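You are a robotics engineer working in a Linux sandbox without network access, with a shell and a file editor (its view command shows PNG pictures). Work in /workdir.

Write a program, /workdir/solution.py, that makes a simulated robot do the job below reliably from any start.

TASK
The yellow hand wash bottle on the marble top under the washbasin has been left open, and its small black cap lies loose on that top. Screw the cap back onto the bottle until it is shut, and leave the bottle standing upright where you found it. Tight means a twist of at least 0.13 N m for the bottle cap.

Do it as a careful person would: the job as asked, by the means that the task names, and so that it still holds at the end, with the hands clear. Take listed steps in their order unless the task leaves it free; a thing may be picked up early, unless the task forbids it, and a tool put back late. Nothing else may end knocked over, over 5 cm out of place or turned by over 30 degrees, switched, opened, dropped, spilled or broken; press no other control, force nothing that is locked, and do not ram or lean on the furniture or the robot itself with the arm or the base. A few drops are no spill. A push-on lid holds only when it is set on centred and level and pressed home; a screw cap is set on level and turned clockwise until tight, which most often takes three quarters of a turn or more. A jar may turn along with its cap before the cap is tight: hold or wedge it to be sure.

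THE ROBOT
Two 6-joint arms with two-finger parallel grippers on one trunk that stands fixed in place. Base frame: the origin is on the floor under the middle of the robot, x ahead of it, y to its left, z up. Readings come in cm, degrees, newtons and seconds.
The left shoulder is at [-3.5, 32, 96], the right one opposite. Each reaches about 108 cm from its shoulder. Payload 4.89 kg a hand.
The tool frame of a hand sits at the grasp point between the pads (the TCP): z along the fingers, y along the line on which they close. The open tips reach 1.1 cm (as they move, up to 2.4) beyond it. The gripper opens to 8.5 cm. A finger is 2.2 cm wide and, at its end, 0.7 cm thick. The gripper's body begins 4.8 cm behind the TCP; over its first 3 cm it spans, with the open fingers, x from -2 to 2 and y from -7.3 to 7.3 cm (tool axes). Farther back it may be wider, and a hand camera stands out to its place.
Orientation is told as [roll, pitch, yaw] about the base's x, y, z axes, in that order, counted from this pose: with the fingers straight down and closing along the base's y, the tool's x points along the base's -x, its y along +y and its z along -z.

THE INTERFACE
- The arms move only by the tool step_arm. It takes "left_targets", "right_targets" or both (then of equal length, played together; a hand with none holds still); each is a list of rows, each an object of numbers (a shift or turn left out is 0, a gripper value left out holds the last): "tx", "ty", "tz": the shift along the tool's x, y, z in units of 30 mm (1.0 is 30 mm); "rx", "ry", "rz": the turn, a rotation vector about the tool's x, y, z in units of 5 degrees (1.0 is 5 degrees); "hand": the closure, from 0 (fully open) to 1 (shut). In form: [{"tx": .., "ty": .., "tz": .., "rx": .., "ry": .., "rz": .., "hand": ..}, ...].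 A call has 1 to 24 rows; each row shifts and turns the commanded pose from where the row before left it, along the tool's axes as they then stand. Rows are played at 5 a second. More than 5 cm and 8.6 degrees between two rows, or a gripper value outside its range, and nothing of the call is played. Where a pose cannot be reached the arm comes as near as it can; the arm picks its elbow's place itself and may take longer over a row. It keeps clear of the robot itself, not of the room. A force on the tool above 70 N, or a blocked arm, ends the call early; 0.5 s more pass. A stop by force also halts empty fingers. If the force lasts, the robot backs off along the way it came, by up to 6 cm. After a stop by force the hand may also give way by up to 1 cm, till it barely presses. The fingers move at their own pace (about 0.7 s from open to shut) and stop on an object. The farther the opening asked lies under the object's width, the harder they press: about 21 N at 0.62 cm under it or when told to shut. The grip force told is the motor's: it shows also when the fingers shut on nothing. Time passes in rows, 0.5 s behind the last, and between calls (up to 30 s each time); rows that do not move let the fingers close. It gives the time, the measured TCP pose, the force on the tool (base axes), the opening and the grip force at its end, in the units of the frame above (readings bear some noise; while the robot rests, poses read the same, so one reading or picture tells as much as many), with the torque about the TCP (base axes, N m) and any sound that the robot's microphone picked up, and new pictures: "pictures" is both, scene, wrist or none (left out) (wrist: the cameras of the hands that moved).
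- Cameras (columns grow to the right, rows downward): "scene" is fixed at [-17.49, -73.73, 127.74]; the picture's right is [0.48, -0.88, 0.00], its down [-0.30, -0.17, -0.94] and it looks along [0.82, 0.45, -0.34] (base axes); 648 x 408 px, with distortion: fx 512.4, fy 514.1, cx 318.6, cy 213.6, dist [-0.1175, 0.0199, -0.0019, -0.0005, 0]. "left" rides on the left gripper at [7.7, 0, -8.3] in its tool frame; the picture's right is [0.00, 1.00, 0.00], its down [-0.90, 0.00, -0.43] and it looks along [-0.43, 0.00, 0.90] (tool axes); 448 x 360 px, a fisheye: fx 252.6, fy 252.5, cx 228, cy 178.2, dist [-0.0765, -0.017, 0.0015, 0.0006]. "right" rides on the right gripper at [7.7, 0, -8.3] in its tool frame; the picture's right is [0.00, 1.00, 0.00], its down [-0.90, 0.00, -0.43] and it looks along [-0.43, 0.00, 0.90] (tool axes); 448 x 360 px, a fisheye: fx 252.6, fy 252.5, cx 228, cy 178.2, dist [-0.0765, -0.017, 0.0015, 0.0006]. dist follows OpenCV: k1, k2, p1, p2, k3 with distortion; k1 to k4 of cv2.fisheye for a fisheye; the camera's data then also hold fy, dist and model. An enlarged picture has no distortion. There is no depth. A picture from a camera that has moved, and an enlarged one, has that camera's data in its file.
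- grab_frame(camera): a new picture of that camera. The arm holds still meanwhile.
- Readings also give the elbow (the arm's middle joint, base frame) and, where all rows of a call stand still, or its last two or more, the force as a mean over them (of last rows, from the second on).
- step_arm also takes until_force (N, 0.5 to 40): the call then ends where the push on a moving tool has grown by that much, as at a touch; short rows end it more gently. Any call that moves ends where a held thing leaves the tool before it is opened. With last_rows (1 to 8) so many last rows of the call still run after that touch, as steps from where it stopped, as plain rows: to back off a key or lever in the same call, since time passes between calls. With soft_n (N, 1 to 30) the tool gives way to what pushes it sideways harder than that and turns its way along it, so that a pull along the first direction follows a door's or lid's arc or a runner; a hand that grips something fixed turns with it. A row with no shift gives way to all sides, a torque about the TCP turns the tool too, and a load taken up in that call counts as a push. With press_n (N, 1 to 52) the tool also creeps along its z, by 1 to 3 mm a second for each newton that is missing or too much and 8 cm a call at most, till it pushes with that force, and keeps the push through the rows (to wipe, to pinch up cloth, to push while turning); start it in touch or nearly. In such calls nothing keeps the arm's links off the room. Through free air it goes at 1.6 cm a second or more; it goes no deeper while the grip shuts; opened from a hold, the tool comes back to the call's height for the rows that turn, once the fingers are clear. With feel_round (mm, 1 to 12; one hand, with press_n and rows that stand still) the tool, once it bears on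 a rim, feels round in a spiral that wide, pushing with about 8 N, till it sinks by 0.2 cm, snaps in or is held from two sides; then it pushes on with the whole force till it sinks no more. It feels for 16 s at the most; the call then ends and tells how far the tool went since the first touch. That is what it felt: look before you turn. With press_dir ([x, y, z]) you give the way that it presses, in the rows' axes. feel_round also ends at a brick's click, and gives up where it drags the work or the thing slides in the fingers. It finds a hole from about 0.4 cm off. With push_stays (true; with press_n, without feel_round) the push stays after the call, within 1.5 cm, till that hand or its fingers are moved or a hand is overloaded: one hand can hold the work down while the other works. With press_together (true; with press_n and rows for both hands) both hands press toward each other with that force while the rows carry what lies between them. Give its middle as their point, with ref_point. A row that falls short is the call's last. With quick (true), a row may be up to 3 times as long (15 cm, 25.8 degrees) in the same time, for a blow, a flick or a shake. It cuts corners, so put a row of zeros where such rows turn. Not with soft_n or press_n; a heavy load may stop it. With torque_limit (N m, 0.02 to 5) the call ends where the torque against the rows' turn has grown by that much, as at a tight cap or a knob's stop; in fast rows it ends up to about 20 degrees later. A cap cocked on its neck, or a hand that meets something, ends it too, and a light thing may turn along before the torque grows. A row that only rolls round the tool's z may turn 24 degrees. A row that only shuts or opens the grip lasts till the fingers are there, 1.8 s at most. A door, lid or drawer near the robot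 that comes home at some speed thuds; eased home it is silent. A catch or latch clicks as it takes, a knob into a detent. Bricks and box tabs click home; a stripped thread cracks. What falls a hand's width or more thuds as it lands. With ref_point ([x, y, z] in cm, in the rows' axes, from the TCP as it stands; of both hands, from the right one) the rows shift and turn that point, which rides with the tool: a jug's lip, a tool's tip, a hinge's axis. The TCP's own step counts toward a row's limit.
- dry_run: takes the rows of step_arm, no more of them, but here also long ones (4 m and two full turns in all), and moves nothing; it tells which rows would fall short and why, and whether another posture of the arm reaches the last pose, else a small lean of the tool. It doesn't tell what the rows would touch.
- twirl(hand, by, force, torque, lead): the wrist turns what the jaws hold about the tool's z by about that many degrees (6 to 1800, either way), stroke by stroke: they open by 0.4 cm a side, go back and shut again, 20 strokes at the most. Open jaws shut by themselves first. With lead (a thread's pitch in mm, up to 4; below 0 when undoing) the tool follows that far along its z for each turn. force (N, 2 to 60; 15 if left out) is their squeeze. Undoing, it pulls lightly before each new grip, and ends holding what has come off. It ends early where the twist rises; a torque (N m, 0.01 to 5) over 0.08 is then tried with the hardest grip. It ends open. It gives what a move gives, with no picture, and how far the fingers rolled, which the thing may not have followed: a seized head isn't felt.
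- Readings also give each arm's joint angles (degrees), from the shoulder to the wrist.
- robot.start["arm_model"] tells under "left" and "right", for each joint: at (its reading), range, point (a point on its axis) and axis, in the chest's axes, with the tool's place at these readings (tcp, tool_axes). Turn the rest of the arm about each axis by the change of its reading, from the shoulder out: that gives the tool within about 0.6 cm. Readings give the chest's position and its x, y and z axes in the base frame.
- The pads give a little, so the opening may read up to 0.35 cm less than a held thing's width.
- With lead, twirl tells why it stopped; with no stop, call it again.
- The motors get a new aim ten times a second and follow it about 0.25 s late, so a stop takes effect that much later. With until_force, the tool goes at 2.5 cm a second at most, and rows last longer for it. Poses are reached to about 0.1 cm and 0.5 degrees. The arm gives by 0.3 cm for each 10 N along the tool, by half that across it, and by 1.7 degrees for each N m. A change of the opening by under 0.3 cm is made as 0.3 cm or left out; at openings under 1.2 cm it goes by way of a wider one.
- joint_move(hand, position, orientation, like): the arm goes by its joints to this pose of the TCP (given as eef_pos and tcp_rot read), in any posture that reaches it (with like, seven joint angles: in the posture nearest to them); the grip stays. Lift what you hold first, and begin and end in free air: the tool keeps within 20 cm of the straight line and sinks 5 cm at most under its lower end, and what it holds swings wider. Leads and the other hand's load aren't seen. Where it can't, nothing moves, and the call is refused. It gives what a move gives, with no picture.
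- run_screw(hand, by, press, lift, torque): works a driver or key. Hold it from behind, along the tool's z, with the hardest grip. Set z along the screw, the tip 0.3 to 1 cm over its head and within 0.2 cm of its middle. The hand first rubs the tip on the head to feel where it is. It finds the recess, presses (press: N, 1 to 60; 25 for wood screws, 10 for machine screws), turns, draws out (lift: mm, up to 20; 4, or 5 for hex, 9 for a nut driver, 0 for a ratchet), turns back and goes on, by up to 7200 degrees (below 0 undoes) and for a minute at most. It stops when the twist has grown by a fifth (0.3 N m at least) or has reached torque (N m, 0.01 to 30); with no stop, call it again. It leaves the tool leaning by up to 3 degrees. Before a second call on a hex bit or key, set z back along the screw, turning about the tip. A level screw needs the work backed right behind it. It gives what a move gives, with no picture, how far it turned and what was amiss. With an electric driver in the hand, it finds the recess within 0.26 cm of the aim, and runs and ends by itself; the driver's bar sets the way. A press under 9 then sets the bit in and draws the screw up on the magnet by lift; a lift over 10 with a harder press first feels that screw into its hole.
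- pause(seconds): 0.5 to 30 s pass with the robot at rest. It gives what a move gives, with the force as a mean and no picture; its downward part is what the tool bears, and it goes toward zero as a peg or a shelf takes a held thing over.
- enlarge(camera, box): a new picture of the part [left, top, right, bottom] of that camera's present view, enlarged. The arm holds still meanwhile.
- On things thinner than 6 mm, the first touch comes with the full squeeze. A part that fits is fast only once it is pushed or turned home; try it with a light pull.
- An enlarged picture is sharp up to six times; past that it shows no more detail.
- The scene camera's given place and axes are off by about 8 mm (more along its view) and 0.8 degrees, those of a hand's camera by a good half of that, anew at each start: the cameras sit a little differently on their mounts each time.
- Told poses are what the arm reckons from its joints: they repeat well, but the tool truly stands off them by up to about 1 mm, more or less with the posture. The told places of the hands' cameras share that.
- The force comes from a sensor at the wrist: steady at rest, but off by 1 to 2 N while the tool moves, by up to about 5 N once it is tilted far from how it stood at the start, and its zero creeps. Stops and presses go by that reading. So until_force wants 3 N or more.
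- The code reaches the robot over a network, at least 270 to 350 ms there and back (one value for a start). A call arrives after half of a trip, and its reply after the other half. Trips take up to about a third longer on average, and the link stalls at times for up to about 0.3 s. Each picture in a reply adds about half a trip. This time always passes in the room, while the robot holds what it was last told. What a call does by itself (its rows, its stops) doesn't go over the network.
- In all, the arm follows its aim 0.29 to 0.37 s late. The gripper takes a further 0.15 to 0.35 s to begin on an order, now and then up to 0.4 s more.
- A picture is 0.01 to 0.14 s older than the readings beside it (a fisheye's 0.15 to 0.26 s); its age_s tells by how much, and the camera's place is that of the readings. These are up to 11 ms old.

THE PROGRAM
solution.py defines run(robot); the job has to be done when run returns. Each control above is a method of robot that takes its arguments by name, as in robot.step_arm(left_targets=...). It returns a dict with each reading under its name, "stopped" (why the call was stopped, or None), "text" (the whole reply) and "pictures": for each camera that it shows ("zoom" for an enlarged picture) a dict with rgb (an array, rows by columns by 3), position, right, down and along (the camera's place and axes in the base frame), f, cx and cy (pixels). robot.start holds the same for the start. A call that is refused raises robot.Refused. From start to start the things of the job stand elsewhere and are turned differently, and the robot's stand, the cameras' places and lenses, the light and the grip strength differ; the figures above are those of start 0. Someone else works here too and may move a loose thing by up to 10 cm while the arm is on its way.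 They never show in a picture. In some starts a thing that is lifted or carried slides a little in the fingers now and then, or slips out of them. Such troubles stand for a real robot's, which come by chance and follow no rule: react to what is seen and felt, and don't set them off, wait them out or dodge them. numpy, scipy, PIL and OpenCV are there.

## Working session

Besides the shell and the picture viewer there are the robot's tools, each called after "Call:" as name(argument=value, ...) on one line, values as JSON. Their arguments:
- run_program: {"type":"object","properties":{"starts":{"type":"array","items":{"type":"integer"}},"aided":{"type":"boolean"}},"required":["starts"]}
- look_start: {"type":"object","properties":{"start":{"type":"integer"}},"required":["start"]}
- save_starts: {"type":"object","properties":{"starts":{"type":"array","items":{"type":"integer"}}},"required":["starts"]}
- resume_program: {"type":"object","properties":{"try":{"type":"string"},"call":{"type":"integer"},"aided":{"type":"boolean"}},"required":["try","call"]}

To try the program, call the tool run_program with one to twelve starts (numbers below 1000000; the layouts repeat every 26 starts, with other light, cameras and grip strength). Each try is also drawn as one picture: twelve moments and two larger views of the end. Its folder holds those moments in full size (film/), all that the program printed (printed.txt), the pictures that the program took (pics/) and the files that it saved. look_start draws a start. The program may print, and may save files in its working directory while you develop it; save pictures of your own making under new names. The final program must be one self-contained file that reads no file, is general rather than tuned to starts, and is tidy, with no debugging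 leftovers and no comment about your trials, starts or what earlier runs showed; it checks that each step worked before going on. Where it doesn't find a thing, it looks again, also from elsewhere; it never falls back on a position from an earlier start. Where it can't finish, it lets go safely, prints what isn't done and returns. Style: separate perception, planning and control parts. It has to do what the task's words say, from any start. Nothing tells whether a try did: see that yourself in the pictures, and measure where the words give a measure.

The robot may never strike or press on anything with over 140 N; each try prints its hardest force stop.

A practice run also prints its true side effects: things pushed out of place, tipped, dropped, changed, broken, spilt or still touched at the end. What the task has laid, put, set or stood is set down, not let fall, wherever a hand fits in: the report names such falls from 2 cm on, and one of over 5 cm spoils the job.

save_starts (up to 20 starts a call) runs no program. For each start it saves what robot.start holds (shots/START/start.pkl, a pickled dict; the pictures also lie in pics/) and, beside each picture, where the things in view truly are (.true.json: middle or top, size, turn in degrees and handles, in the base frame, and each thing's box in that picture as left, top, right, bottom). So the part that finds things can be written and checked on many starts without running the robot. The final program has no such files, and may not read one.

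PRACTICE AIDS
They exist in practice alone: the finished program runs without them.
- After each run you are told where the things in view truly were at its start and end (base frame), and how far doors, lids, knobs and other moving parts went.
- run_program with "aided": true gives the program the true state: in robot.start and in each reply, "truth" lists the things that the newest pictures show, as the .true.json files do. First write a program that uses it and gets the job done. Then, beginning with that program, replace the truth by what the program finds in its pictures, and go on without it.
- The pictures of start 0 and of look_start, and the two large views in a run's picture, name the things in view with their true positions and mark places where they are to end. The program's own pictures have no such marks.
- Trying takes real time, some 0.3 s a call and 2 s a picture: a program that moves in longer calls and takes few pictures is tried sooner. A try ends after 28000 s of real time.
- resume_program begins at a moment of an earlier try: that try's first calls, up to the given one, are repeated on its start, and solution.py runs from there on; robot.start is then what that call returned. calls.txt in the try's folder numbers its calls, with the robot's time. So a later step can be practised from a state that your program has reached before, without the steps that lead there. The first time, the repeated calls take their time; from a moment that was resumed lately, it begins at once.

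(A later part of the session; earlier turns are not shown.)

```bash
cd /workdir; cat dev/src/11_see*
```

```text
# ---------------------------------------- bottle and cap

FOOT, ONE_SIDE, TOP, OTHER_SIDE = ALL_RUNS = (0, 1, 2, 3)     # the runs of an outline
RUN_POINTS = 50
MOUNT_PLAY = 0.4                      # how far (cm, and degrees) a camera may sit off on its mount


@dataclass(frozen=True)
class Shape:
    """An upright cylinder with a rounded top edge, and how it stands out from what is behind it."""
    name: str
    radius: float
    height: float
    rounding: float
    feature: callable                 # of the colour; greater on the thing than round it
    contrast: float                   # by this much at least
    rough_match: float                # the likeness from which it counts as found: from afar,
    sharp_match: float                # and from close by
    spire: tuple = (0.0, 0.0)         # radius and height of a slimmer part that stands on it

    def outline(self, eye, feet, count):
        """Points on the silhouette, with outward and along directions, for each place of its foot."""
        feet = np.asarray(feet, float)[..., None, :]
        towards = eye - feet
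        graze = np.degrees(np.arccos(np.minimum(self.radius / np.linalg.norm(towards[..., :2], axis=-1), 0.9)))
        share, one = (np.arange(count) + 0.5) / count, np.ones(count)
        angles = np.concatenate([graze * (2 * share - 1), graze * one,
                                 graze + (360 - 2 * graze) * share, -graze * one], axis=-1)
        heights = (self.height - self.rounding) * np.concatenate([0 * one, share, one, 1 - share])
        rounding = self.rounding * np.concatenate([0 * one, one, one, one])[:, None]
        climb = np.concatenate([0 * one, one, 0 * one, -one])[:, None]
        radial = at_height(heading_vector(heading_of(towards) + angles), 0.0)
        along = np.where(climb == 0, np.cross(UP, radial), climb * UP)
        core = feet + (self.radius - rounding) * radial + heights[:, None] * UP
        outward = unit(np.cross(along, core - eye))
        outward *= np.sign(np.sum(outward * (core - feet - UP * self.height / 2), axis=-1, keepdims=True))
        return core + rounding * outward, np.array([outward, along])

    def hidden(self, stand, eye, feet, points):
        """Which points of its outline lie behind the basin or behind its own spire."""
        feet, (radius, height) = np.asarray(feet)[..., None, :], self.spire
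        return behind_basin(stand, eye, points) | behind_post(eye, points, feet[..., :2], radius, feet[..., 2] + height)


CAP = Shape("cap", CAP_RADIUS, CAP_HEIGHT, 0.15, darkness, 0.6, 0.8, 0.65)
BOTTLE = Shape("bottle", LIQUID_RADIUS, BODY_HEIGHT + 1.2, 1.5, goldness, 0.18, 0.7, 0.42, (1.4, BOTTLE_HEIGHT + 0.7))


def likeness(view, stand, shape, feet, band=0.3, count=6, in_view=0.75):
    """For each place of its foot, how well the view shows the thing there (1 at best).

    The colours are compared `band` radii inside and outside its outline. The score is
    lowered where less than the share `in_view` of the outline can be seen.
    """
    points, (outward, _) = shape.outline(view.position, feet, count)
    inside, outside = (view.colours_of(points + side * band * shape.radius * outward) for side in (-1, 1))
    contrast = np.clip(shape.feature(inside - outside) / shape.contrast, -1.0, 1.0)
    known = np.isfinite(contrast) & ~shape.hidden(stand, view.position, feet, points)
    return np.where(known, contrast, 0.0).sum(axis=-1) / np.maximum(known.sum(axis=-1), in_view * known.shape[-1])


def share_in_view(view, stand, shape, place):
    """How much of the outline of a thing on the top is in the picture and not hidden."""
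    foot = at_height(place, TOP_Z)
    points = shape.outline(view.position, foot, 12)[0]
    return np.mean(np.isfinite(view.colours_of(points)[:, 0]) & ~shape.hidden(stand, view.position, foot, points))


def find_thing(views, stand, shape):
    """Roughly where on the top the bottle or the cap stands, or None."""
    step = 0.2 * shape.radius
    grid = at_height(stand.to_base(grid_of(TOP_LOW - 1.0, TOP_HIGH + 1.0, step)), TOP_Z)
    free = stand.has_room(grid, -1.0, shape.radius - 1.5)
    maps = np.zeros((len(views), *free.shape))
    maps[:, free] = [np.maximum(likeness(view, stand, shape, grid[free]), 0.0) for view in views]
    agreement = ndimage.maximum_filter(maps ** 3, (1, int(4.0 / step), int(4.0 / step))).sum(axis=0)
    distances = np.array([np.linalg.norm(view.position - grid, axis=-1) for view in views])
    merit = ndimage.gaussian_filter(maps, (0, 1, 1)) + agreement - distances / 150
    best = np.unravel_index(np.where(maps >= shape.rough_match, merit, -np.inf).argmax(), maps.shape)
    return grid[best[1:]][:2] if maps[best] >= shape.rough_match else None


def best_match(view, stand, shape, near):
    """The highest sharp-edged likeness round a place on the top, and where it is."""
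    reach = 1.4 * shape.radius
    places = near + grid_of([-reach] * 2, [reach] * 2, reach / 25).reshape(-1, 2)
    pixel = np.linalg.norm(at_height(near, TOP_Z) - view.position) / view.focal[0]
    scores = likeness(view, stand, shape, at_height(places, TOP_Z), max(0.1, 1.5 * pixel / shape.radius), 12, 0.3)
    return scores.max(), places[scores > scores.max() - 0.01].mean(axis=0)


def locate(view, stand, shape, expected):
    """Where on the top one view from close by shows the bottle or the cap, or None."""
    guesses = [place for place in (expected, find_thing([view], stand, shape)) if place is not None]
    score, place = max((best_match(view, stand, shape, guess) for guess in guesses),
                       key=lambda match: match[0], default=(0.0, None))
    return place if score >= shape.sharp_match else None


def is_still_there(view, stand, shape, expected):
    """Whether the view bears out, as far as it can, that a thing stands where it is expected."""
    share = share_in_view(view, stand, shape, expected)
    score, place = best_match(view, stand, shape, expected)
    return share < 0.1 or (score >= shape.sharp_match * min(1.0, share / 0.3) and np.linalg.norm(place - expected) < 1.0)


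@dataclass
class Sighting:
    """The edges of a thing in one view, and where its foot is by that view alone."""
    view: View
    shape: Shape
    foot: np.ndarray
    pixels: np.ndarray
    normals: np.ndarray
    found: np.ndarray

    def misfits(self, foot, mount=None):
        """How far (cm) the edges are from the outline of the thing with its foot there."""
        view = self.view if mount is None else self.view.mounted(mount)
        points = self.shape.outline(view.position, foot, RUN_POINTS)[0][self.found]
        across = np.sum((view.project(points) - self.pixels[self.found]) * self.normals[self.found], axis=1)
        return np.nan_to_num(across, nan=1e3) * np.linalg.norm(points - view.position, axis=1) / view.focal[0]


def sight(view, stand, shape, foot, runs, firmness):
    """Fits these runs of a thing's outline to a view, starting at `foot`; None if they do not fit.

    `firmness` is how strongly the foot is held at its height.
    """
    height = foot[2]
    pixel = np.linalg.norm(foot - view.position) / view.focal[0]
    for share in (0.3, 0.15, 0.07):
        reach = max(share * shape.radius, 2.5 * pixel)
        points, directions = shape.outline(view.position, foot, RUN_POINTS)
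        pixels, normals, found = find_edges(view, points, directions, reach / pixel, shape.feature, shape.contrast / 40)
        wanted = np.isin(np.arange(len(points)) // RUN_POINTS, runs) & ~shape.hidden(stand, view.position, foot, points)
        enough = max(0.3 * wanted.sum(), 15)
        found &= wanted
        if found.sum() < enough:
            return None
        seen = Sighting(view, shape, foot, pixels, normals, found)
        foot = least_squares(lambda at: np.append(seen.misfits(at), firmness * (at[2] - height)), foot,
                             loss="cauchy", f_scale=reach / 5, x_scale=0.1).x
    seen.foot = foot
    seen.found[seen.found] = np.abs(seen.misfits(foot)) < max(0.03 * shape.radius, pixel)
    return seen if seen.found.sum() >= enough else None


def sight_lying_cap(view, stand, near):
    """Sights the cap on the top by the far edge of its lid, which has neither ribs nor a shadow."""
    feet = at_height(near + grid_of([-2.4, -2.4], [2.4, 2.4], 0.12).reshape(-1, 2), TOP_Z)
    scores = likeness(view, stand, CAP, feet)
    if scores.max() < 0.57:
        return None
    return sight(view, stand, CAP, feet[scores > scores.max() - 0.035].mean(axis=0), [TOP], 1.0)


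def match_lying_cap(view, near, axis, reach, band):
    """The highest likeness of the cap's silhouette round a place, if its axis is this; and where it is."""
    middle, around = resting_middle(near, axis[2]), ring(1.0, 36)
    sight_line = unit(middle - view.position)
    across = unit(np.cross(sight_line, view.axes[:, 1]))
    outward = around @ [across, np.cross(sight_line, across)]
    radii = (cap_extent(outward @ axis) / np.maximum(around @ around.T, 1e-6)).min(axis=1)
    middles = middle + at_height(grid_of([-reach] * 2, [reach] * 2, band / 2).reshape(-1, 1, 2), 0.0)
    inside, outside = (view.colours_of(middles + (radii + side * band)[:, None] * outward) for side in (-1, 1))
    scores = np.nan_to_num(np.clip(darkness(inside - outside) / CAP.contrast, -1.0, 1.0)).mean(axis=1)
    return scores.max(), middles[scores > scores.max() - 0.01, 0, :2].mean(axis=0)


def shows_hollow(view, place):
    """Whether the flat-lying cap shows a rim round a darker hollow, rather than its lid."""
    outward = heading_vector(heading_of(place - view.position[:2]) + np.linspace(-70.0, 70.0, 15))
    radii = CAP_RADIUS - np.arange(0.55, 0.0, -0.02)
    levels = brightness(view.colours_of(at_height(place + radii[:, None, None] * outward, TOP_Z + CAP_HEIGHT)))
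    return levels


def examine_cap(view, near):
    """Where the cap lies and its axis from the open end to the lid (either way, on its side); or None."""
    matches = []
    for axis in [UP, *at_height(heading_vector(np.arange(0.0, 180.0, 10.0)), 0.0)]:
        rough = match_lying_cap(view, near, axis, 2.4, 0.4)[1]
        matches.append((*match_lying_cap(view, rough, axis, 0.4, 0.1), axis))
    score, place, axis = max(matches, key=lambda match: match[0])
    if score < 0.5:
        return None
    return place, -axis if axis is UP and False else axis


def measure_held_cap(view, stand):
    """Where the foot of the cap is between the fingers, in the tool's axes; or None."""
    offsets = np.insert(grid_of([-1.3, 1.2], [1.3, 3.8], 0.05).reshape(-1, 2), 1, 0.0, axis=1)
    feet = view.tcp + offsets @ view.tool.T
    seen = sight(view, stand, CAP, feet[likeness(view, stand, CAP, feet, band=0.1).argmax()], [FOOT, TOP], 0.0)
    return None if seen is None else (seen.foot - view.tcp) @ view.tool


def fit_mount(sightings):
    """The cap's place and the camera's mount that explain all the sightings, and the worst misfit."""
    def misfits(guess):
        edges = np.concatenate([seen.misfits(guess[:3], guess[3:]) for seen in sightings])
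        return np.concatenate([edges / 0.03, guess[3:] / MOUNT_PLAY, [(guess[2] - TOP_Z) / 0.1]])

    fit = least_squares(misfits, [*sightings[-1].foot[:2], TOP_Z, *np.zeros(6)], loss="soft_l1", x_scale=0.1).x
    return fit[:2], fit[3:], max(np.abs(seen.misfits(fit[:3], fit[3:])).mean() for seen in sightings)


def flank_evidence(view, bottle):
    """Headings from the camera, and how much like the bottle's left and right flank each looks.

    A flank is a band of upright edges, as wide as the clear wall, that ends at the silhouette.
    """
    away = bottle - view.position[:2]
    distance, step = np.sqrt(away @ away - BOTTLE_RADIUS ** 2), 0.005
    headings = heading_of(away) + np.degrees(np.arange(-3.6, 3.6, step) / distance)
    places = at_height(view.position[:2] + distance * heading_vector(headings), TOP_Z)
    colours = view.colours_of(places + np.arange(8.0, 11.7, 0.05)[:, None, None] * UP)
    slopes = np.gradient(ndimage.convolve1d(colours, np.ones(15) / 15, axis=0), step, axis=1)
    strength = np.nan_to_num(known_mean(np.linalg.norm(slopes, axis=2), axis=0))
    across = np.arange(-24, 25) * step
    band = np.exp(-0.5 * ((across + 0.03) / 0.035) ** 2) - 0.5 * np.exp(-0.5 * ((across - 0.065) / 0.02) ** 2)
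    return headings, [ndimage.correlate1d(strength / (strength + 2.0), band[::side] / band.sum()) for side in (1, -1)]


def measure_bottle(views, near):
    """The bottle's axis from close views all round it, or None."""
    places = near + grid_of([-0.7, -0.7], [0.7, 0.7], 0.008).reshape(-1, 1, 2)
    radii = BOTTLE_RADIUS + np.arange(-0.13, 0.09, 0.01)
    scores = []
    for view in views:
        headings, flanks = flank_evidence(view, near)
        away = places - view.position[:2]
        middle = headings[0] + (heading_of(away) - headings[0]) % 360.0
        half = np.degrees(np.arcsin(radii / np.linalg.norm(away, axis=-1)))
        scores += [np.interp(middle + side * half, headings, flank) for side, flank in zip((1, -1), flanks)]
    score = np.mean(scores, axis=0).max(axis=1)
    return places[score.argmax(), 0] if score.max() > 0.6 else None
```

```bash
cd /workdir; cat dev/src/20_plan* dev/src/21_plan*
```

```text
# ======================================================================================
# Planning
# ======================================================================================

PINCH_OPENING = 3.8                   # round the cap or the neck
HOLD_OPENING = 6.4                    # round the bottle's body
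CAP_BELOW_TCP = 2.6                   # its foot, when it is held as it should be
CAP_GRIP_Z = TOP_Z + CAP_BELOW_TCP    # TCP heights: holding the cap as it lies on the top,
CAP_LOOK_Z = TOP_Z + 4.6              # looking at it from close by,
NECK_LOOK_Z = NECK_TOP_Z + 3.7        # and hovering over the neck
CARRY_LIFT = 0.8
SAFE_TOPPLE = (31.0, 16.0, 1.0)       # how far off upright, its side or its lid the cap may be let go
STAYING_GAP = 0.6                     # the least gap for the arms: to work where the bottle stands,
CHOSEN_GAP = 1.0                      # and at a place that it is carried to

WRIST_SPHERES = 4                     # the last of a hand's spheres
FOREARM_SPHERES = slice(15, 20)       # the outer half of the forearm, among an arm's spheres


def box_distance(points, low, high):
    outside = np.maximum(low - points, points - high)
    return np.linalg.norm(np.maximum(outside, 0), axis=-1) + np.minimum(outside.max(axis=-1), 0)


def post_distance(points, xy, radius, top):
    """Signed distance to an upright cylinder that ends at the height `top`."""
    side = np.linalg.norm(points[..., :2] - xy, axis=-1) - radius
    above = points[..., 2] - top
    return np.hypot(np.maximum(side, 0), np.maximum(above, 0)) + np.minimum(np.maximum(side, above), 0)


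def hand_spheres(opening):
    """Spheres [x, y, z, radius] in the tool frame that make up the gripper with its camera."""
    tip, half = tip_reach(opening), opening / 2
    knuckle = np.array([half + 1.7, tip - 5.6])
    elbow = np.array([3.75 + 0.28 * opening, -6.3 - 0.26 * opening])
    finger = [(0.75, half + 0.38, tip - 0.35, 0.35)]
    finger += [(0.4, half + 0.7, tip - back, 0.7) for back in (1.4, 2.6, 3.8)]
    finger += [(0.8, *(knuckle + share * (elbow - knuckle)), 1.2) for share in (0.0, 0.33, 0.67, 1.0)]
    spheres = [(sx * x, sy * y, z, r) for x, y, z, r in finger for sx in (-1, 1) for sy in (-1, 1)]
    for side in (-1, 1):
        spheres += [(0, side, -7.2, 2.4), (7.7, 0.7 * side, -9.4, 1.8),
                    (-4.2, side, -9.4, 1.3), (-4.2, side, -11.3, 1.3)]
    spheres += [(5, 0, -11.7, 1.2), (0, 0, -11, 3.8), (0, 0, -14, 3.8), (0, 0, -17, 3.8),
                (0, 0, -20.5, 4.3), (0, 0, -24, 4.6), (0, 0, -26.5, 4.6)]
    return np.array(spheres, float)


def placed_hand(poses, opening):
    spheres = np.tile(hand_spheres(opening), (len(poses), 1, 1))
    spheres[..., :3] = spheres[..., :3] @ tool_axes(poses).transpose(0, 2, 1) + poses[:, None, :3]
    return spheres


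def sphere_gaps(spheres, others):
    """For each of the spheres, the distance from its middle to the nearest of the others."""
    between = np.linalg.norm(spheres[..., None, :3] - others[..., None, :, :3], axis=-1)
    return (between - others[..., None, :, 3]).min(axis=-1)


class ArmModel:
    """Closed-form kinematics of one arm in the posture that it starts in (elbow up)."""

    def __init__(self, start, side):
        model = start["arm_model"][side]
        points, axes = np.array(model["point"]), np.array(model["axis"])
        self.mirror = 1.0 if side == "right" else -1.0
        self.base = np.array(start["chest position"]) + points[0] @ np.array(start["chest axes"])
        self.upper = np.linalg.norm(np.cross(points[3] - points[0], axes[1]))
        self.fore = np.linalg.norm(np.cross(points[4] - points[3], axes[1]))
        self.offset = abs((points[5] - points[0]) @ axes[1])
        self.link = abs((points[6] - points[5]) @ axes[5])
        self.tool = abs((np.array(model["tcp"]) - points[5]) @ axes[6])
        self.ranges = np.delete(np.array(model["range"]), 2, axis=0) + [5.0, -5.0]
        self.ranges[2, 0] = 18.0          # neither a stretched elbow
        self.ranges[4] = 20.0, 155.0      # nor a straight wrist

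    def bearing(self, point):
        """The yaw at which the wrist roll is in the middle of its range, fingers down at `point`."""
        away = np.asarray(point)[..., :2] - self.base[:2]
        sine = np.clip(self.offset / np.linalg.norm(away, axis=-1), -1, 1)
        return heading_of(away) - self.mirror * np.degrees(np.arcsin(sine))

    def natural_yaw(self, point, yaw):
        """The same direction as `yaw`, counted so that the wrist roll can get there."""
        return self.bearing(point) + wrap(yaw - self.bearing(point))

    def solve(self, poses):
        """Joint angles and link spheres for each of the poses."""
        axes = tool_axes(poses)
        fingers, up = axes[:, :, 2], np.array([0.0, 0.0, 1.0])
        wrist = poses[:, :3] - self.tool * fingers
        bearing = self.bearing(wrist)
        ahead = at_height(heading_vector(bearing), 0.0)
        inward = self.mirror * np.cross(up, ahead)
        link = self.mirror * unit(np.cross(fingers, inward))
        bend = wrist - self.link * link
        forward, height = np.sum((bend - self.base) * ahead, axis=1), bend[:, 2] - self.base[2]
        cosine = (forward ** 2 + height ** 2 - self.upper ** 2 - self.fore ** 2) / (2 * self.upper * self.fore)
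        elbow = np.arccos(np.clip(cosine, -1, 1))
        shoulder = np.arctan2(forward, height) - np.arctan2(self.fore * np.sin(elbow),
                                                            self.upper + self.fore * np.cos(elbow))
        pitch = shoulder + elbow + np.arctan2(link[:, 2], np.sum(link * ahead, axis=1))
        swing = np.arccos(np.clip(np.sum(fingers * inward, axis=1), -1, 1))
        roll = np.degrees(np.arctan2(np.sum(link * axes[:, :, 1], axis=1), -np.sum(link * axes[:, :, 0], axis=1)))
        level_roll = bearing - poses[:, 5]
        roll = level_roll + wrap(roll - level_roll)
        joints = np.column_stack([self.mirror * bearing, np.degrees([shoulder, elbow, pitch, swing]).T,
                                  self.mirror * roll])

        knee = self.base + self.upper * (np.sin(shoulder)[:, None] * ahead + np.cos(shoulder)[:, None] * up)
        side = self.offset * inward
        links = [(self.base + side, knee + side, 6.5, 8), (knee + side, knee, 6.5, 3),
                 (knee, bend - side, 5.5, 9), (bend - 1.1 * side, bend, 5.0, 4), (bend, wrist, 4.8, 3)]
        spheres = [np.insert(np.linspace(a, b, count, axis=1), 3, radius, axis=2) for a, b, radius, count in links]
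        return joints, np.concatenate(spheres, axis=1)

    def reaches(self, poses):
        """Whether the arm takes all the poses within its joints' ranges, the hand clear of its own forearm."""
        poses = np.atleast_2d(poses)
        joints, links = self.solve(poses)
        if not np.all((joints > self.ranges[:, 0]) & (joints < self.ranges[:, 1])):
            return False
        hand = placed_hand(poses, HOLD_OPENING)[:, :-WRIST_SPHERES]
        return bool(np.all(sphere_gaps(hand, links[:, FOREARM_SPHERES]) > hand[..., 3] + 2.3))

    def spheres(self, poses, opening):
        """All spheres of hand and arm in the base frame, for each of the poses."""
        poses = np.atleast_2d(poses)
        return np.concatenate([placed_hand(poses, opening), self.solve(poses)[1]], axis=1)


class Obstacles:
    """What an arm has to keep clear of: the room and, where given, bottle, cap and the other arm."""

    def __init__(self, stand, bottle=None, cap=None, other_arm=None):
        self.stand, self.bottle, self.cap, self.other_arm = stand, bottle, cap, other_arm

    def clearance(self, arm, poses, opening):
        """The least gap over all the poses; minus infinity if the arm cannot take one of them."""
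        if not arm.reaches(poses):
            return -np.inf
        spheres = arm.spheres(poses, opening)
        points, own = spheres[..., :3], self.stand.to_own(spheres[..., :3])
        gaps = [box_distance(own, *box) for box in FIXTURES.values()]
        gaps += [post_distance(own, 0.0, BASIN_RADIUS, RIM_Z), box_distance(points, *ROBOT_BEAM)]
        if self.bottle is not None:
            gaps.append(post_distance(points, self.bottle, BOTTLE_RADIUS, TOP_Z + BODY_HEIGHT + 0.5))
            gaps.append(post_distance(points, self.bottle, CAP_RADIUS, NECK_TOP_Z + 0.6))
        if self.cap is not None:
            gaps.append(post_distance(points, self.cap, CAP_RADIUS, TOP_Z + CAP_HEIGHT))
        if self.other_arm is not None:
            gaps.append(sphere_gaps(spheres, self.other_arm) - 1.0)
        return float((np.min(gaps, axis=0) - spheres[..., 3]).min())

    def path_clearance(self, arm, waypoints, opening, from_outside=False):
        """The least gap along the waypoints; `from_outside` lets the path begin out of the usual reach."""
        poses = subdivide(waypoints, 1.5, 8.0)
        while from_outside and len(poses) > 1 and not arm.reaches(poses[0]) and \
                np.linalg.norm(poses[0, :3] - waypoints[0][:3]) < 6.0:
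            poses = poses[1:]
        return self.clearance(arm, poses, opening)


def best_of(candidates, least):
    """The candidate of the highest merit among the (gap, cost, candidate) whose gap is enough."""
    fitting = [(min(gap, 2.0) - cost, item) for gap, cost, item in candidates if gap >= least]
    return max(fitting, key=lambda entry: entry[0])[1] if fitting else None


def plan_route(arm, obstacles, start, goal, opening, margin):
    """Waypoints from start to goal that keep clear of the obstacles, by the margin if they can; or None."""
    def detours():
        yield []
        for height in (*(max(start[2], goal[2]) + np.array([0.0, 3.0, 7.0])), 100.0, 106.0, 113.0):
            over_start, over_goal = raised(start, height - start[2]), raised(goal, height - goal[2])
            yield from ([over_start], [over_goal], [over_start, over_goal])
        for back in (5.0, 10.0, 16.0):
            out, into = advanced(start, -back), advanced(goal, -back)
            yield from ([out], [into], [raised(into, back)], [raised(out, back)], [out, into])
        sampler = np.random.default_rng(0)
        for _ in range(120):
            via = start + sampler.uniform(0.1, 0.9) * (goal - start)
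            via[:3] += sampler.uniform([-18, -18, -4], [18, 18, 20])
            via[3:5] *= sampler.uniform(0.3, 1.0)
            yield [advanced(start, -sampler.uniform(0, 5)), via]

    wanted = min(margin, obstacles.clearance(arm, np.array([start, goal]), opening) - 0.15)
    if not np.isfinite(wanted):
        wanted = margin
    tried = []
    for detour in detours():
        gap = obstacles.path_clearance(arm, [start, *detour, goal], opening, from_outside=True)
        if gap >= wanted:
            return [*detour, goal]
        tried.append((gap, 0.0, [*detour, goal]))
    return best_of(tried, 0.4)


def plan_parking(arm, obstacles):
    """A pose on the arm's own side where it is out of the other arm's way."""
    candidates = []
    for outward in (0.0, 15.0, 30.0, -15.0):
        point = at_height(arm.base[:2] + 40.0 * heading_vector(-arm.mirror * outward), 113.0)
        pose = make_pose(point, 0.0)
        candidates.append((obstacles.clearance(arm, pose, FULL_OPENING) - 3.0, abs(outward) / 100, pose))
    return best_of(candidates, -2.0)


def plan_cap_grip(arm, obstacles, cap):
    """The least, the best and the greatest yaw at which the cap can be taken from above; or None."""
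    yaws = arm.bearing(cap) + np.arange(-150.0, 151.0, 7.5)
    gaps = np.array([obstacles.path_clearance(
        arm, [make_pose([*cap, NECK_LOOK_Z], yaw), make_pose([*cap, CAP_GRIP_Z + 1.2], yaw)], PINCH_OPENING)
        for yaw in yaws])
    if gaps.max() < 0.3:
        return None
    stretches, _ = ndimage.label(gaps >= min(0.6, gaps.max()))
    roomy = ndimage.uniform_filter1d(np.clip(gaps, -1.0, 1.2), 5) - 0.001 * np.abs(yaws - yaws.mean())
    best = np.argmax(np.where(stretches > 0, roomy, -np.inf))
    free = yaws[stretches == stretches[best]]
    return max(free[0], yaws[best] - 45.0), yaws[best], min(free[-1], yaws[best] + 45.0)


def screwing_poses(arm, spot, heights):
    yaws = arm.bearing(spot) + np.linspace(-160.0, 160.0, 11)
    return np.array([make_pose([*spot, z], yaw) for z in heights for yaw in yaws])


def can_screw_at(arm, stand, spot, least):
    poses = screwing_poses(arm, spot, (NECK_TOP_Z + 1.3, NECK_LOOK_Z + 0.5))
    return Obstacles(stand).clearance(arm, poses, PINCH_OPENING) >= least


def plan_hold(holder, capper, stand, spot, least):
    """The pose in which the holder grips the bottle's body from the side, under the capper; or None."""
    swept = capper.spheres(screwing_poses(capper, spot, [NECK_TOP_Z + 1.3]), PINCH_OPENING)
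    obstacles = Obstacles(stand, other_arm=np.unique(swept.reshape(-1, 4).round(1), axis=0))
    candidates = []
    for yaw in holder.bearing(spot) + np.arange(-75.0, 76.0, 5.0):
        for lean in (70.0, 62.0):
            grip = make_pose([*spot, TOP_Z + 8.4], yaw, lean, ahead=1.2)
            path = np.array([advanced(grip, -back) for back in (0.0, 3.0, 7.0)])
            if Obstacles(stand).clearance(holder, path, HOLD_OPENING) >= least:
                cost = abs(yaw - holder.bearing(spot)) / 150 + (70.0 - lean) / 50
                candidates.append((obstacles.clearance(holder, path, HOLD_OPENING), cost, grip))
    return best_of(candidates, least)


def eased_spot(stand, xy, from_basin=0.5, from_wall=0.8):
    """The nearest place where the bottle keeps these gaps to the basin and the wall."""
    own = stand.to_own(xy)
    own *= np.maximum(1.0, (BASIN_RADIUS + BOTTLE_RADIUS + from_basin) / np.linalg.norm(own, axis=-1, keepdims=True))
    own[..., 0] = np.minimum(own[..., 0], TOP_HIGH[0] - BOTTLE_RADIUS - from_wall)
    return stand.to_base(own)


def plan_track(stand, start, goal, cap=None):
    """Places along which the bottle goes, just above the top and round the basin; or None."""
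    count = int(np.linalg.norm(goal - start) / 1.5) + 2
    track = np.vstack([start, eased_spot(stand, np.linspace(start, goal, count), 0.9, 1.0), goal])
    if cap is not None and np.linalg.norm(track - cap, axis=1).min() < BOTTLE_RADIUS + CAP_RADIUS + 0.5:
        return None
    return track


def plan_carry(arm, obstacles, track):
    """The pose in which to take the bottle by its top so as to carry it along the track; or None."""
    candidates = []
    for lean in (0.0, 12.0, 20.0, 28.0, 36.0, 44.0):
        for yaw in arm.bearing(track[0]) + np.arange(-90.0, 91.0, 10.0):
            grip = make_pose([*track[0], NECK_TOP_Z - 0.55], yaw, lean, ahead=1.2)
            along = [shifted(grip, at_height(xy - track[0], CARRY_LIFT)) for xy in track]
            ends = [grip, raised(along[-1], -CARRY_LIFT)]
            poses = np.array(along + [advanced(end, -back) for end in ends for back in (0.0, 2.0, 4.0)])
            cost = lean / 60 + abs(yaw - arm.bearing(track[0])) / 400
            candidates.append((obstacles.clearance(arm, poses, PINCH_OPENING), cost, grip))
    return best_of(candidates, 0.4)


def free_spots(stand, near):
    """Places on the top where the bottle stands safely, the nearest first."""
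    grid = np.mgrid[TOP_LOW[0]:TOP_HIGH[0]:0.75, TOP_LOW[1]:TOP_HIGH[1]:0.75].reshape(2, -1).T
    spots = stand.to_base(grid)
    spots = spots[stand.has_room(spots, BOTTLE_RADIUS + 0.1, BOTTLE_RADIUS + 0.7)]
    spots = spots[np.linalg.norm(spots - near, axis=1) < 42.0]
    spots = spots[np.argsort(np.linalg.norm(spots - near, axis=1))]
    chosen = []
    for spot in spots:
        if all(np.linalg.norm(spot - other) > 1.9 for other in chosen):
            chosen.append(spot)
    return chosen


@dataclass
class WorkPlan:
    """Which hand does what, where the cap is set on and where it is tightened."""
    capper: str
    holder: str
    capping_spot: np.ndarray
    holding_spot: np.ndarray


def plan_holding_spot(holder, capper, stand, bottle):
    """The place nearest to the bottle where both hands can work on it, or None."""
    for spot in [bottle, *free_spots(stand, bottle)]:
        least = STAYING_GAP if spot is bottle else CHOSEN_GAP
        if can_screw_at(capper, stand, spot, least) and plan_hold(holder, capper, stand, spot, least) is not None:
            return spot
    return None


def plan_work(arms, stand, bottle, cap):
    """The plan that moves the bottle least, or None."""
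    def can_cap_at(arm, spot):
        if not can_screw_at(arm, stand, spot, STAYING_GAP if spot is bottle else CHOSEN_GAP):
            return False
        if spot is not bottle:
            track = plan_track(stand, bottle, spot, cap)
            if track is None or plan_carry(arm, Obstacles(stand, cap=cap), track) is None:
                return False
        return plan_cap_grip(arm, Obstacles(stand, spot), cap) is not None

    plans = []
    for capper, holder in (("left", "right"), ("right", "left")):
        arm = arms[capper]
        if plan_cap_grip(arm, Obstacles(stand), cap) is None:
            continue
        first = next((spot for spot in [bottle, *free_spots(stand, bottle)] if can_cap_at(arm, spot)), None)
        second = None if first is None else plan_holding_spot(arms[holder], arm, stand, first)
        if second is not None:
            moves = np.linalg.norm([first - bottle, second - first], axis=1)
            plans.append((moves.sum() + 15.0 * np.count_nonzero(moves), WorkPlan(capper, holder, first, second)))
    return min(plans, key=lambda entry: entry[0])[1] if plans else None


def survey_poses(stand):
    """Poses from which a hand's camera overlooks the top: both strips beside the basin and the front."""
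    views = [([-14, -23, 108], 0, 15), ([-24, -4, 110], 0, 0), ([-14, 23, 108], 0, 15),
             ([-4, -27, 106], 40, 20), ([-20, -16, 104], -30, 0), ([-20, 16, 104], 30, 0)]
    return [make_pose(stand.to_base(point), stand.yaw + yaw, lean) for point, yaw, lean in views]


def plan_view(arm, camera, stand, things):
    """A pose high over the top from which the camera has all the (shape, place) in plain view; or None."""
    middle = np.mean([place for _, place in things], axis=0)
    candidates = []
    for back in (0.0, 5.0, 10.0, 16.0):
        point = at_height(middle - back * heading_vector(stand.yaw), NECK_LOOK_Z + 3.0)
        for turn in (0.0, -30.0, 30.0, -60.0, 60.0):
            for lean in (0.0, 18.0):
                pose = make_pose(point, arm.natural_yaw(point, heading_of(stand.centre - middle) + turn), lean)
                gap = Obstacles(stand).clearance(arm, pose, PINCH_OPENING)
                if gap >= 1.0:
                    view = camera.carried_to(pose)
                    view.mask_spheres(placed_hand(pose[None], PINCH_OPENING)[0])
                    share = min(share_in_view(view, stand, shape, place) for shape, place in things)
                    candidates.append((gap, back / 20 + abs(turn) / 150 + lean / 100 - 10.0 * share, pose))
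    return best_of(candidates, 1.0)


def bottle_viewing_yaws(arm, stand, bottle):
    """Three yaws, far apart, at which the camera looks down the bottle without the basin in between."""
    middle = heading_of(stand.centre - bottle)
    yaws = [arm.natural_yaw(bottle, middle + turn) for turn in (-75.0, 0.0, 75.0)]
    return sorted(np.clip(yaws, arm.bearing(bottle) - 160.0, arm.bearing(bottle) + 160.0))


def next_try(misses):
    """Where to try the cap next, from the measured neck, given where it has not dropped on."""
    step, play = 0.01, 0.07
    grid = grid_of([-0.35, -0.35], [0.355, 0.355], step)
    belief = (1.0 + np.sum(grid ** 2, axis=-1) / 0.08 ** 2) ** -2.0
    for miss in misses:
        belief[np.linalg.norm(grid - miss, axis=-1) < play] *= 0.15
    chance = ndimage.gaussian_filter(belief, 0.5 * play / step)
    return grid[np.unravel_index(chance.argmax(), chance.shape)]


def cap_spots(stand, bottle, near):
    """The roomy corners of the top where the cap can be laid down or turned over, the nearest first."""
    low, high = TOP_LOW + 5.0, TOP_HIGH - 5.0
    corners = stand.to_base([(x, y) for x in (low[0], high[0]) for y in (low[1], high[1])])
    return sorted((spot for spot in corners if np.linalg.norm(spot - bottle) > 6.0),
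                  key=lambda spot: np.linalg.norm(spot - near))


def cap_stances(arm, obstacles, place, yaws):
    """The (gap, yaw, lean) in which the fingers get at a cap there, their closing line being level."""
    stances = []
    for yaw in yaws:
        for lean in np.arange(-60.0, 61.0, 15.0):
            pose = make_pose([*place, TOP_Z + 2.0], yaw, lean, ahead=2.3)
            gap = obstacles.clearance(arm, np.array([pose, advanced(pose, -3.0), raised(pose, 2.0)]), PINCH_OPENING)
            if gap >= 0.5:
                stances.append((gap, yaw, lean))
    return stances


def cap_seat(leans, heights):
    """Where between the pads (tool axes) the cap's middle keeps the leaning fingers off the top; or None."""
    seats = grid_of([-0.6, 1.8], [0.65, 2.5], 0.05).reshape(-1, 2)
    cosine, sine = heading_vector(np.array(leans)).T
    depths = (tip_reach(2 * CAP_RADIUS) - seats[:, 1:]) * cosine + FINGER_WIDTH / 2 * np.abs(sine) - seats[:, :1] * sine
    room = (np.array(heights) - depths).min(axis=1)
    best = np.argmax(10.0 * np.minimum(room, 0.2) - seats[:, 1] - np.abs(seats[:, 0]) / 2)
    return np.insert(seats[best], 1, 0.0) if room[best] > 0.12 else None


def cap_turnings(takings, layings, axis):
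    """The ways to take the cap and lay it down again so that it comes to rest.

    Each is (quarter turns still to go, effort, taking, laying, pitch), where pitch is the angle from
    upright to the cap's axis as it is laid down, towards the hand's yaw.
    """
    for taking in takings:
        gap, yaw, lean = taking
        pitch = np.degrees(np.arctan2(axis[:2] @ heading_vector(yaw), axis[2]))
        if abs(axis[:2] @ heading_vector(yaw + 90.0)) < 0.1:
            for laying in layings:
                end_gap, end_yaw, end_lean = laying
                end_pitch = wrap(pitch + lean - end_lean)
                quarters = round(abs(end_pitch) / 90.0)
                topple = abs(abs(end_pitch) - 90.0 * quarters)
                if topple < SAFE_TOPPLE[quarters]:
                    effort = topple / 30 + abs(end_yaw - yaw) / 200 + np.hypot(lean, end_lean) / 100
                    yield quarters, effort - min(gap, end_gap, 1.0), taking, laying, end_pitch


def plan_cap_move(arm, obstacles, cap, axis, spot):
    """Poses to take the cap and to lay it on the spot, as near upright as may be; or None.

    The third item is its axis as it is laid down.
    """
    around = np.arange(-165.0, 166.0, 15.0)
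    sideways = [arm.natural_yaw(cap, heading_of(side * axis)) for side in (1, -1)]
    takings = cap_stances(arm, obstacles, cap, arm.bearing(cap) + around if abs(axis[2]) > 0.5 else sideways)
    layings = cap_stances(arm, obstacles, spot, arm.bearing(spot) + around)
    for quarters, _, (_, yaw, lean), (_, end_yaw, end_lean), pitch in sorted(cap_turnings(takings, layings, axis)):
        on_side = at_height(np.sign(pitch) * heading_vector(end_yaw), 0.0)
        if quarters == 1 and not any(turning[0] == 0 for turning in cap_turnings(layings, layings, on_side)):
            continue
        middles = resting_middle(cap, axis[2]), resting_middle(spot, np.cos(np.radians(pitch)))
        seat = cap_seat([lean, end_lean], [middle[2] - TOP_Z for middle in middles])
        if seat is not None:
            take, lay = make_pose(middles[0], yaw, lean), make_pose(middles[1], end_yaw, end_lean)
            take, lay = (shifted(pose, -tool_axes(pose) @ seat) for pose in (take, lay))
            return take, lay, tool_axes(lay) @ tool_axes(take).T @ axis
    return None


def plan_cap_look(arm, obstacles, cap):
    """A pose, as low as may be, from which the camera looks at the cap past the basin; or None."""
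    facing = heading_of(obstacles.stand.centre - cap)
    candidates = []
    for back in (6.0, 11.0, NECK_LOOK_Z - TOP_Z):
        for turn in (0.0, -30.0, 30.0, -60.0, 60.0):
            for lean in (0.0, 15.0):
                pose = make_pose([*cap, TOP_Z], arm.natural_yaw(cap, facing + turn), lean, ahead=back)
                cost = back / 4 + abs(turn) / 100 + lean / 30
                candidates.append((obstacles.clearance(arm, pose[None], PINCH_OPENING), cost, pose))
    return best_of(candidates, 1.0)
```

```bash
cd /workdir; cat dev/src/30_control*; sed -n 1,230p dev/src/40_job.py
```

```text
# ======================================================================================
# Control
# ======================================================================================

class Hand:
    """Moves one arm through poses, takes pictures with its camera and keeps its latest readings."""

    def __init__(self, robot, side):
        self.robot, self.side = robot, side
        self.model = ArmModel(robot.start, side)
        self.reply = robot.start
        self.aim = np.zeros(6)
        self.aim = self.pose
        self.camera = View(robot.start["pictures"][side], self.pose)
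        self.mount = np.zeros(6)
        self.cap_sightings = []
        self.is_calibrated = False

    def reading(self, name):
        return self.reply[f"{self.side}_{name}"]

    @property
    def pose(self):
        axes = Rotation.from_euler("xyz", self.reading("tcp_rot"), degrees=True).as_matrix() @ FINGERS_DOWN
        return pose_from_axes(self.reading("eef_pos"), axes, self.aim[5])

    @property
    def opening(self):
        return self.reading("gripper_width")

    def spheres(self):
        return self.model.spheres(self.pose, self.opening)[0]

    def step(self, rows, **options):
        self.reply = self.robot.step_arm(**{f"{self.side}_targets": rows}, **options)
        return self.reply["stopped"]

    def rest(self):
        self.reply = self.robot.pause(seconds=0.5)

    def play(self, poses, **options):
        """Plays the poses, one a row; tells why it was stopped, if it was."""
        poses = np.vstack([self.aim, poses])
        axes = tool_axes(poses)
        shifts = np.einsum("nij,ni->nj", axes[:-1], np.diff(poses[:, :3], axis=0)) / 3.0
        turns = Rotation.from_matrix(axes[:-1].transpose(0, 2, 1) @ axes[1:]).as_rotvec(degrees=True) / 5.0
        rows = [dict(zip(("tx", "ty", "tz", "rx", "ry", "rz"), map(float, row))) for row in np.hstack([shifts, turns])]
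        for first in range(0, len(rows), 24):
            stopped = self.step(rows[first:first + 24], **options)
            self.aim = poses[min(first + 24, len(rows))]
            if stopped:
                self.aim = self.pose
                return stopped
        if "press_n" in options:
            self.aim = self.pose
        return None

    def move(self, *waypoints, speed=14.0, turn_speed=38.0):
        """Goes through free air and checks that it arrives."""
        self.check_arrival(self.play(subdivide([self.aim, *waypoints], speed / 5, turn_speed / 5)[1:]))

    def check_arrival(self, stopped):
        error = self.pose - self.aim
        if np.linalg.norm(error[:3]) > 0.3 or np.abs(error[3:]).max() > 1.0:
            self.aim = self.pose
        if stopped or np.linalg.norm(error[:3]) > 1.0 or np.abs(error[3:]).max() > 4.0:
            raise Setback(f"the {self.side} hand did not arrive ({stopped or 'it fell short'})")

    def settle(self, goal):
        """Comes to rest within 0.3 mm of a nearby pose, if the sticking joints let it."""
        aim = goal
        self.move(aim, aim, speed=4.0)
        for _ in range(8):
            error = at_height((self.pose - goal)[:2], 0.0)
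            if np.linalg.norm(error) < 0.03:
                return
            aim = shifted(aim, -0.4 * error)
            self.move(shifted(aim, -0.12 * unit(error)), aim, aim)

    def feel(self, goal, force=4.0, speed=0.8):
        """Goes slowly towards a pose; tells whether it touched something on the way."""
        start = self.aim
        stopped = self.play(subdivide([start, goal], speed / 5, 2.0)[1:], until_force=force)
        if stopped:
            way = goal - start
            self.aim = start + way * ((self.pose - start)[:3] @ way[:3]) / (way[:3] @ way[:3])
        else:
            self.check_arrival(stopped)
        return bool(stopped)

    def set_opening(self, opening):
        if abs(opening - self.opening) > 0.2:
            self.step([{"hand": float(1.0 - opening / FULL_OPENING)}])

    def grip(self, narrowest, widest, gently=False):
        """Shuts the fingers and checks that they hold something of the expected width."""
        self.set_opening(narrowest - 0.15 if gently else 0.0)
        if not narrowest <= self.opening <= widest:
            raise Setback(f"the {self.side} hand shut to {self.opening:.1f} cm")

    def back_off(self, opening, by):
        """Lets go and draws back along the fingers."""
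        self.set_opening(opening)
        self.move(advanced(self.aim, -by), speed=6.0)

    def twirl(self, by, torque):
        """Screws clockwise, stroke by stroke, up to a torque; tells how far the fingers rolled."""
        self.reply = self.robot.twirl(hand=self.side, by=by, force=60.0, torque=torque, lead=10 * THREAD_PITCH)
        self.aim[5] = self.model.bearing(self.pose)
        self.aim = self.pose
        return self.reply["fingers rolled"]

    def twist(self):
        """The torque at rest with which the tool is urged anticlockwise, seen from above."""
        self.rest()
        return self.reading("torque")[2]

    def picture(self):
        self.rest()
        picture = self.robot.grab_frame(camera=self.side)["pictures"][self.side]
        return View(picture, self.pose).mounted(self.mount)

    def close_up(self, shape, foot, margin):
        """An enlarged view that takes in a thing with its foot there, and a margin round it."""
        self.rest()
        corners = [at_height(foot[:2] + ring(shape.radius + margin, 12), foot[2] + z) for z in (0.0, shape.height)]
        pixels = self.camera.mounted(self.mount).carried_to(self.pose).project(np.vstack(corners))
        size = np.array(self.camera.masked.shape[::-1])
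        pixels = np.clip(np.nan_to_num(pixels), 0, size)
        half = int(np.clip(np.ptp(pixels, axis=0).max() / 2, 38, size.min() / 2))
        middle = np.clip((pixels.min(axis=0) + pixels.max(axis=0)) // 2, half, size - half)
        box = [int(side) for side in (*(middle - half), *(middle + half))]
        picture = self.robot.enlarge(camera=self.side, box=box)["pictures"]["zoom"]
        return View(picture, self.pose).mounted(self.mount)


# ======================================================================================
# The job
# ======================================================================================

TIGHT_TORQUE = 0.17                   # accepted as tight, with room for the sensor's error
AIMED_TORQUE = 0.2
CAP_WIDTHS = (2.2, 2.7)
NECK_OR_CAP_WIDTHS = (1.6, 2.8)
BODY_WIDTHS = (4.3, 5.1)
LOADED_SPEED = 6.0


class Job:
    """The steps of the job, and what is known about the washstand, the bottle and the cap."""

    def __init__(self, robot):
        self.robot = robot
        self.hands = {side: Hand(robot, side) for side in ("left", "right")}
        self.capper = self.holder = None
        self.stand = self.bottle = self.cap = self.home = None
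        self.cap_is_on = False
        self.turned = 0.0

    def do(self):
        undone = []
        if not self.persist(self.close_bottle, attempts=8):
            undone.append("the cap is not tight" if self.cap_is_on else "the cap is not on the bottle")
        if self.home is not None and not self.persist(self.put_bottle_back, attempts=4):
            undone.append("the bottle was not seen standing upright at its place")
        if self.stand is not None and not self.persist(self.clear_hands, attempts=2):
            undone.append("the hands are not drawn back")
        print(f"Not done: {'; '.join(undone)}." if undone else "The bottle is shut and stands at its place.")

    def persist(self, step, attempts):
        """Tries a step until it works; each try goes on from where things then stand."""
        for attempt in range(attempts):
            try:
                step(look_again=attempt > 0)
                return True
            except (Setback, self.robot.Refused) as setback:
                print(f"Setback: {setback}.")
                if isinstance(setback, Impasse):
                    break
        return False

    def close_bottle(self, look_again):
        if self.stand is None:
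            self.survey()
        if look_again or self.bottle is None or self.cap is None:
            self.search(*([BOTTLE] if self.cap_is_on else [BOTTLE, CAP]))
        if not self.cap_is_on:
            if look_again and self.capper is not None:
                self.right_cap()
            self.put_cap_on()
        self.tighten()

    def put_bottle_back(self, look_again):
        if look_again:
            self.search(BOTTLE)
        self.park(self.holder)
        self.carry_bottle(eased_spot(self.stand, self.home))

    def clear_hands(self, look_again):
        for hand in self.hands.values():
            if look_again:
                hand.back_off(max(hand.opening, PINCH_OPENING), 4.0)
            self.park(hand)

    # ---------------------------------------- looking

    def masked(self, view):
        view.mask_spheres(np.vstack([hand.spheres() for hand in self.hands.values()]))
        return view

    def survey(self):
        """Finds the washstand, turning the hands to look round if need be, and roughly the things on it."""
        views = [self.masked(View(picture)) for picture in self.robot.start["pictures"].values()]
        turns = [60.0, -120.0, 60.0]
        while (stand := find_washstand(views)) is None:
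            if not turns:
                raise Impasse("the washstand is not to be seen")
            turn = turns.pop(0)
            for hand in self.hands.values():
                hand.move(shifted(hand.aim, turn=turn))
            views += [self.masked(hand.picture()) for hand in self.hands.values()]
        self.stand, self.bottle, self.cap = stand, find_thing(views, stand, BOTTLE), find_thing(views, stand, CAP)

    def search(self, *shapes):
        """Looks at the top from one lookout after another until these things have been seen."""
        missing = set(shapes)
        for pose in survey_poses(self.stand):
            able = [hand for hand in self.hands.values()
                    if Obstacles(self.stand).clearance(hand.model, pose[None], hand.opening) > 1.5]
            if able:
                hand = min(able, key=lambda hand: np.linalg.norm(hand.aim[:3] - pose[:3]))
                self.park(self.other(hand))
                self.travel(hand, pose)
                missing -= self.glance(self.masked(hand.picture()))
            if not missing:
                return
        raise Impasse(f"the {missing.pop().name} is not to be seen standing on the top")

    def glance(self, view):
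        """Brings the places of bottle and cap up to date from a view; tells which of them it shows."""
        bottle = locate(view, self.stand, BOTTLE, self.bottle)
        cap = None if self.cap_is_on else locate(view, self.stand, CAP, self.cap)
        self.bottle = self.bottle if bottle is None else bottle
        self.cap = self.cap if cap is None else cap
        return {shape for shape, place in ((BOTTLE, bottle), (CAP, cap)) if place is not None}

    def look_at(self, *shapes):
        """Takes the capper's camera to where it has these things in plain view, and finds them."""
        hand = self.capper
        things = [(shape, self.bottle if shape is BOTTLE else self.cap) for shape in shapes]
        pose = plan_view(hand.model, hand.camera, self.stand, things)
        if pose is None:
            raise Setback("there is no place to look from")
        hand.set_opening(PINCH_OPENING)
        self.travel(hand, pose)
        view = self.masked(hand.picture())
        for shape in set(shapes) - self.glance(view):
            raise Setback(f"the {shape.name} is no longer where it was")
        return view

    def check_bottle(self):
        if not is_still_there(self.masked(self.capper.picture()), self.stand, BOTTLE, self.bottle):
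            raise Setback("the bottle is no longer where it was")

    # ---------------------------------------- getting about

    def other(self, hand):
        return next(other for other in self.hands.values() if other is not hand)

    def travel(self, hand, goal, margin=2.0, **pace):
        if np.abs(goal - hand.aim).max() < 0.01:
            return
        obstacles = Obstacles(self.stand, self.bottle, self.cap, self.other(hand).spheres())
        route = plan_route(hand.model, obstacles, hand.aim, goal, hand.opening, margin)
        if route is None:
            raise Setback(f"there is no free way for the {hand.side} hand")
        hand.move(*route, **pace)

    def park(self, hand):
        pose = plan_parking(hand.model, Obstacles(self.stand))
        if pose is None:
            raise Setback(f"there is no place to park the {hand.side} hand")
        self.travel(hand, pose)

    # ---------------------------------------- taking the cap

    def put_cap_on(self):
        """Brings the bottle within reach if it is not, takes the cap and sets it on the neck."""
        arms = {side: hand.model for side, hand in self.hands.items()}
        for _ in range(8):
            plan = plan_work(arms, self.stand, self.bottle, self.cap)
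            if plan is None:
                break
            self.capper, self.holder = self.hands[plan.capper], self.hands[plan.holder]
            self.park(self.holder)
            if not self.capper.cap_sightings:
                self.calibrate_from_above()
            elif plan.capping_spot is not self.bottle:
                self.carry_bottle(plan.capping_spot)
            elif not self.capper.is_calibrated:
                self.calibrate_close_by()
            else:
                return self.fetch_and_set_cap()
        raise Setback("no way was found to bring cap and bottle together")

    def sight_cap(self, height, yaw):
        """Sights the cap from straight above."""
        hand = self.capper
        self.travel(hand, make_pose([*self.cap, height], yaw))
        view = hand.close_up(CAP, at_height(self.cap, TOP_Z), 0.7 if hand.cap_sightings else 1.8)
        sighting = sight_lying_cap(view, self.stand, self.cap)
        if sighting is None:
            raise Setback("the cap is no longer where it was")
        return sighting

    def calibrate(self, height, yaws):
        """Finds how the capper's camera sits on its mount, by sighting the cap from several sides."""
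        hand = self.capper
        sightings = hand.cap_sightings + [self.sight_cap(height, yaw) for yaw in yaws]
        cap, mount, misfit = fit_mount(sightings)
        if misfit > 0.04:
            hand.cap_sightings = []
            raise Setback("the cap moved while it was looked at")
        self.cap, hand.mount, hand.cap_sightings = cap, mount, sightings

    def calibrate_from_above(self):
        self.look_at(BOTTLE, CAP)
        self.calibrate(NECK_LOOK_Z, self.capper.model.bearing(self.cap) + np.array([-120.0, 0.0, 120.0]))
        self.stand = fit_washstand([self.look_at(BOTTLE, CAP)], self.stand, (10.0, 6.0, 4.0))[0]

    def calibrate_close_by(self):
        self.calibrate(CAP_LOOK_Z, self.cap_yaws())
        self.capper.is_calibrated = True

    def cap_yaws(self):
        """The least, the best and the greatest yaw at which the fingers get down to the cap."""
        self.look_at(BOTTLE, CAP)
        yaws = plan_cap_grip(self.capper.model, Obstacles(self.stand, self.bottle), self.cap)
        if yaws is None:
            raise Setback("the fingers cannot get at the cap")
        return yaws

    def fetch_and_set_cap(self):
        hand = self.capper
        neck = self.measure_neck()
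        yaw = self.cap_yaws()[1]
        if np.linalg.norm(self.bottle - neck) > 1.0:
            raise Setback("the bottle is no longer where it was")
        self.bottle, self.cap = neck, self.sight_cap(CAP_LOOK_Z, yaw).foot[:2]
        taken_from = self.cap
        try:
            self.pick_cap(yaw)
            self.set_cap_on()
        finally:
            if not self.cap_is_on:
                self.lay_cap_down(taken_from)

    def pick_cap(self, yaw):
        """Takes the cap from above and checks how it sits in the fingers."""
        hand = self.capper
        hand.move(make_pose([*self.cap, CAP_GRIP_Z + 1.8], yaw), speed=4.0)
        if hand.feel(raised(hand.aim, -1.8), speed=1.5):
            raise Setback("the fingers met something on the way down to the cap")
        hand.grip(*CAP_WIDTHS, gently=True)
        self.cap = None
        hand.move(raised(hand.aim, 1.5), speed=2.0)
```

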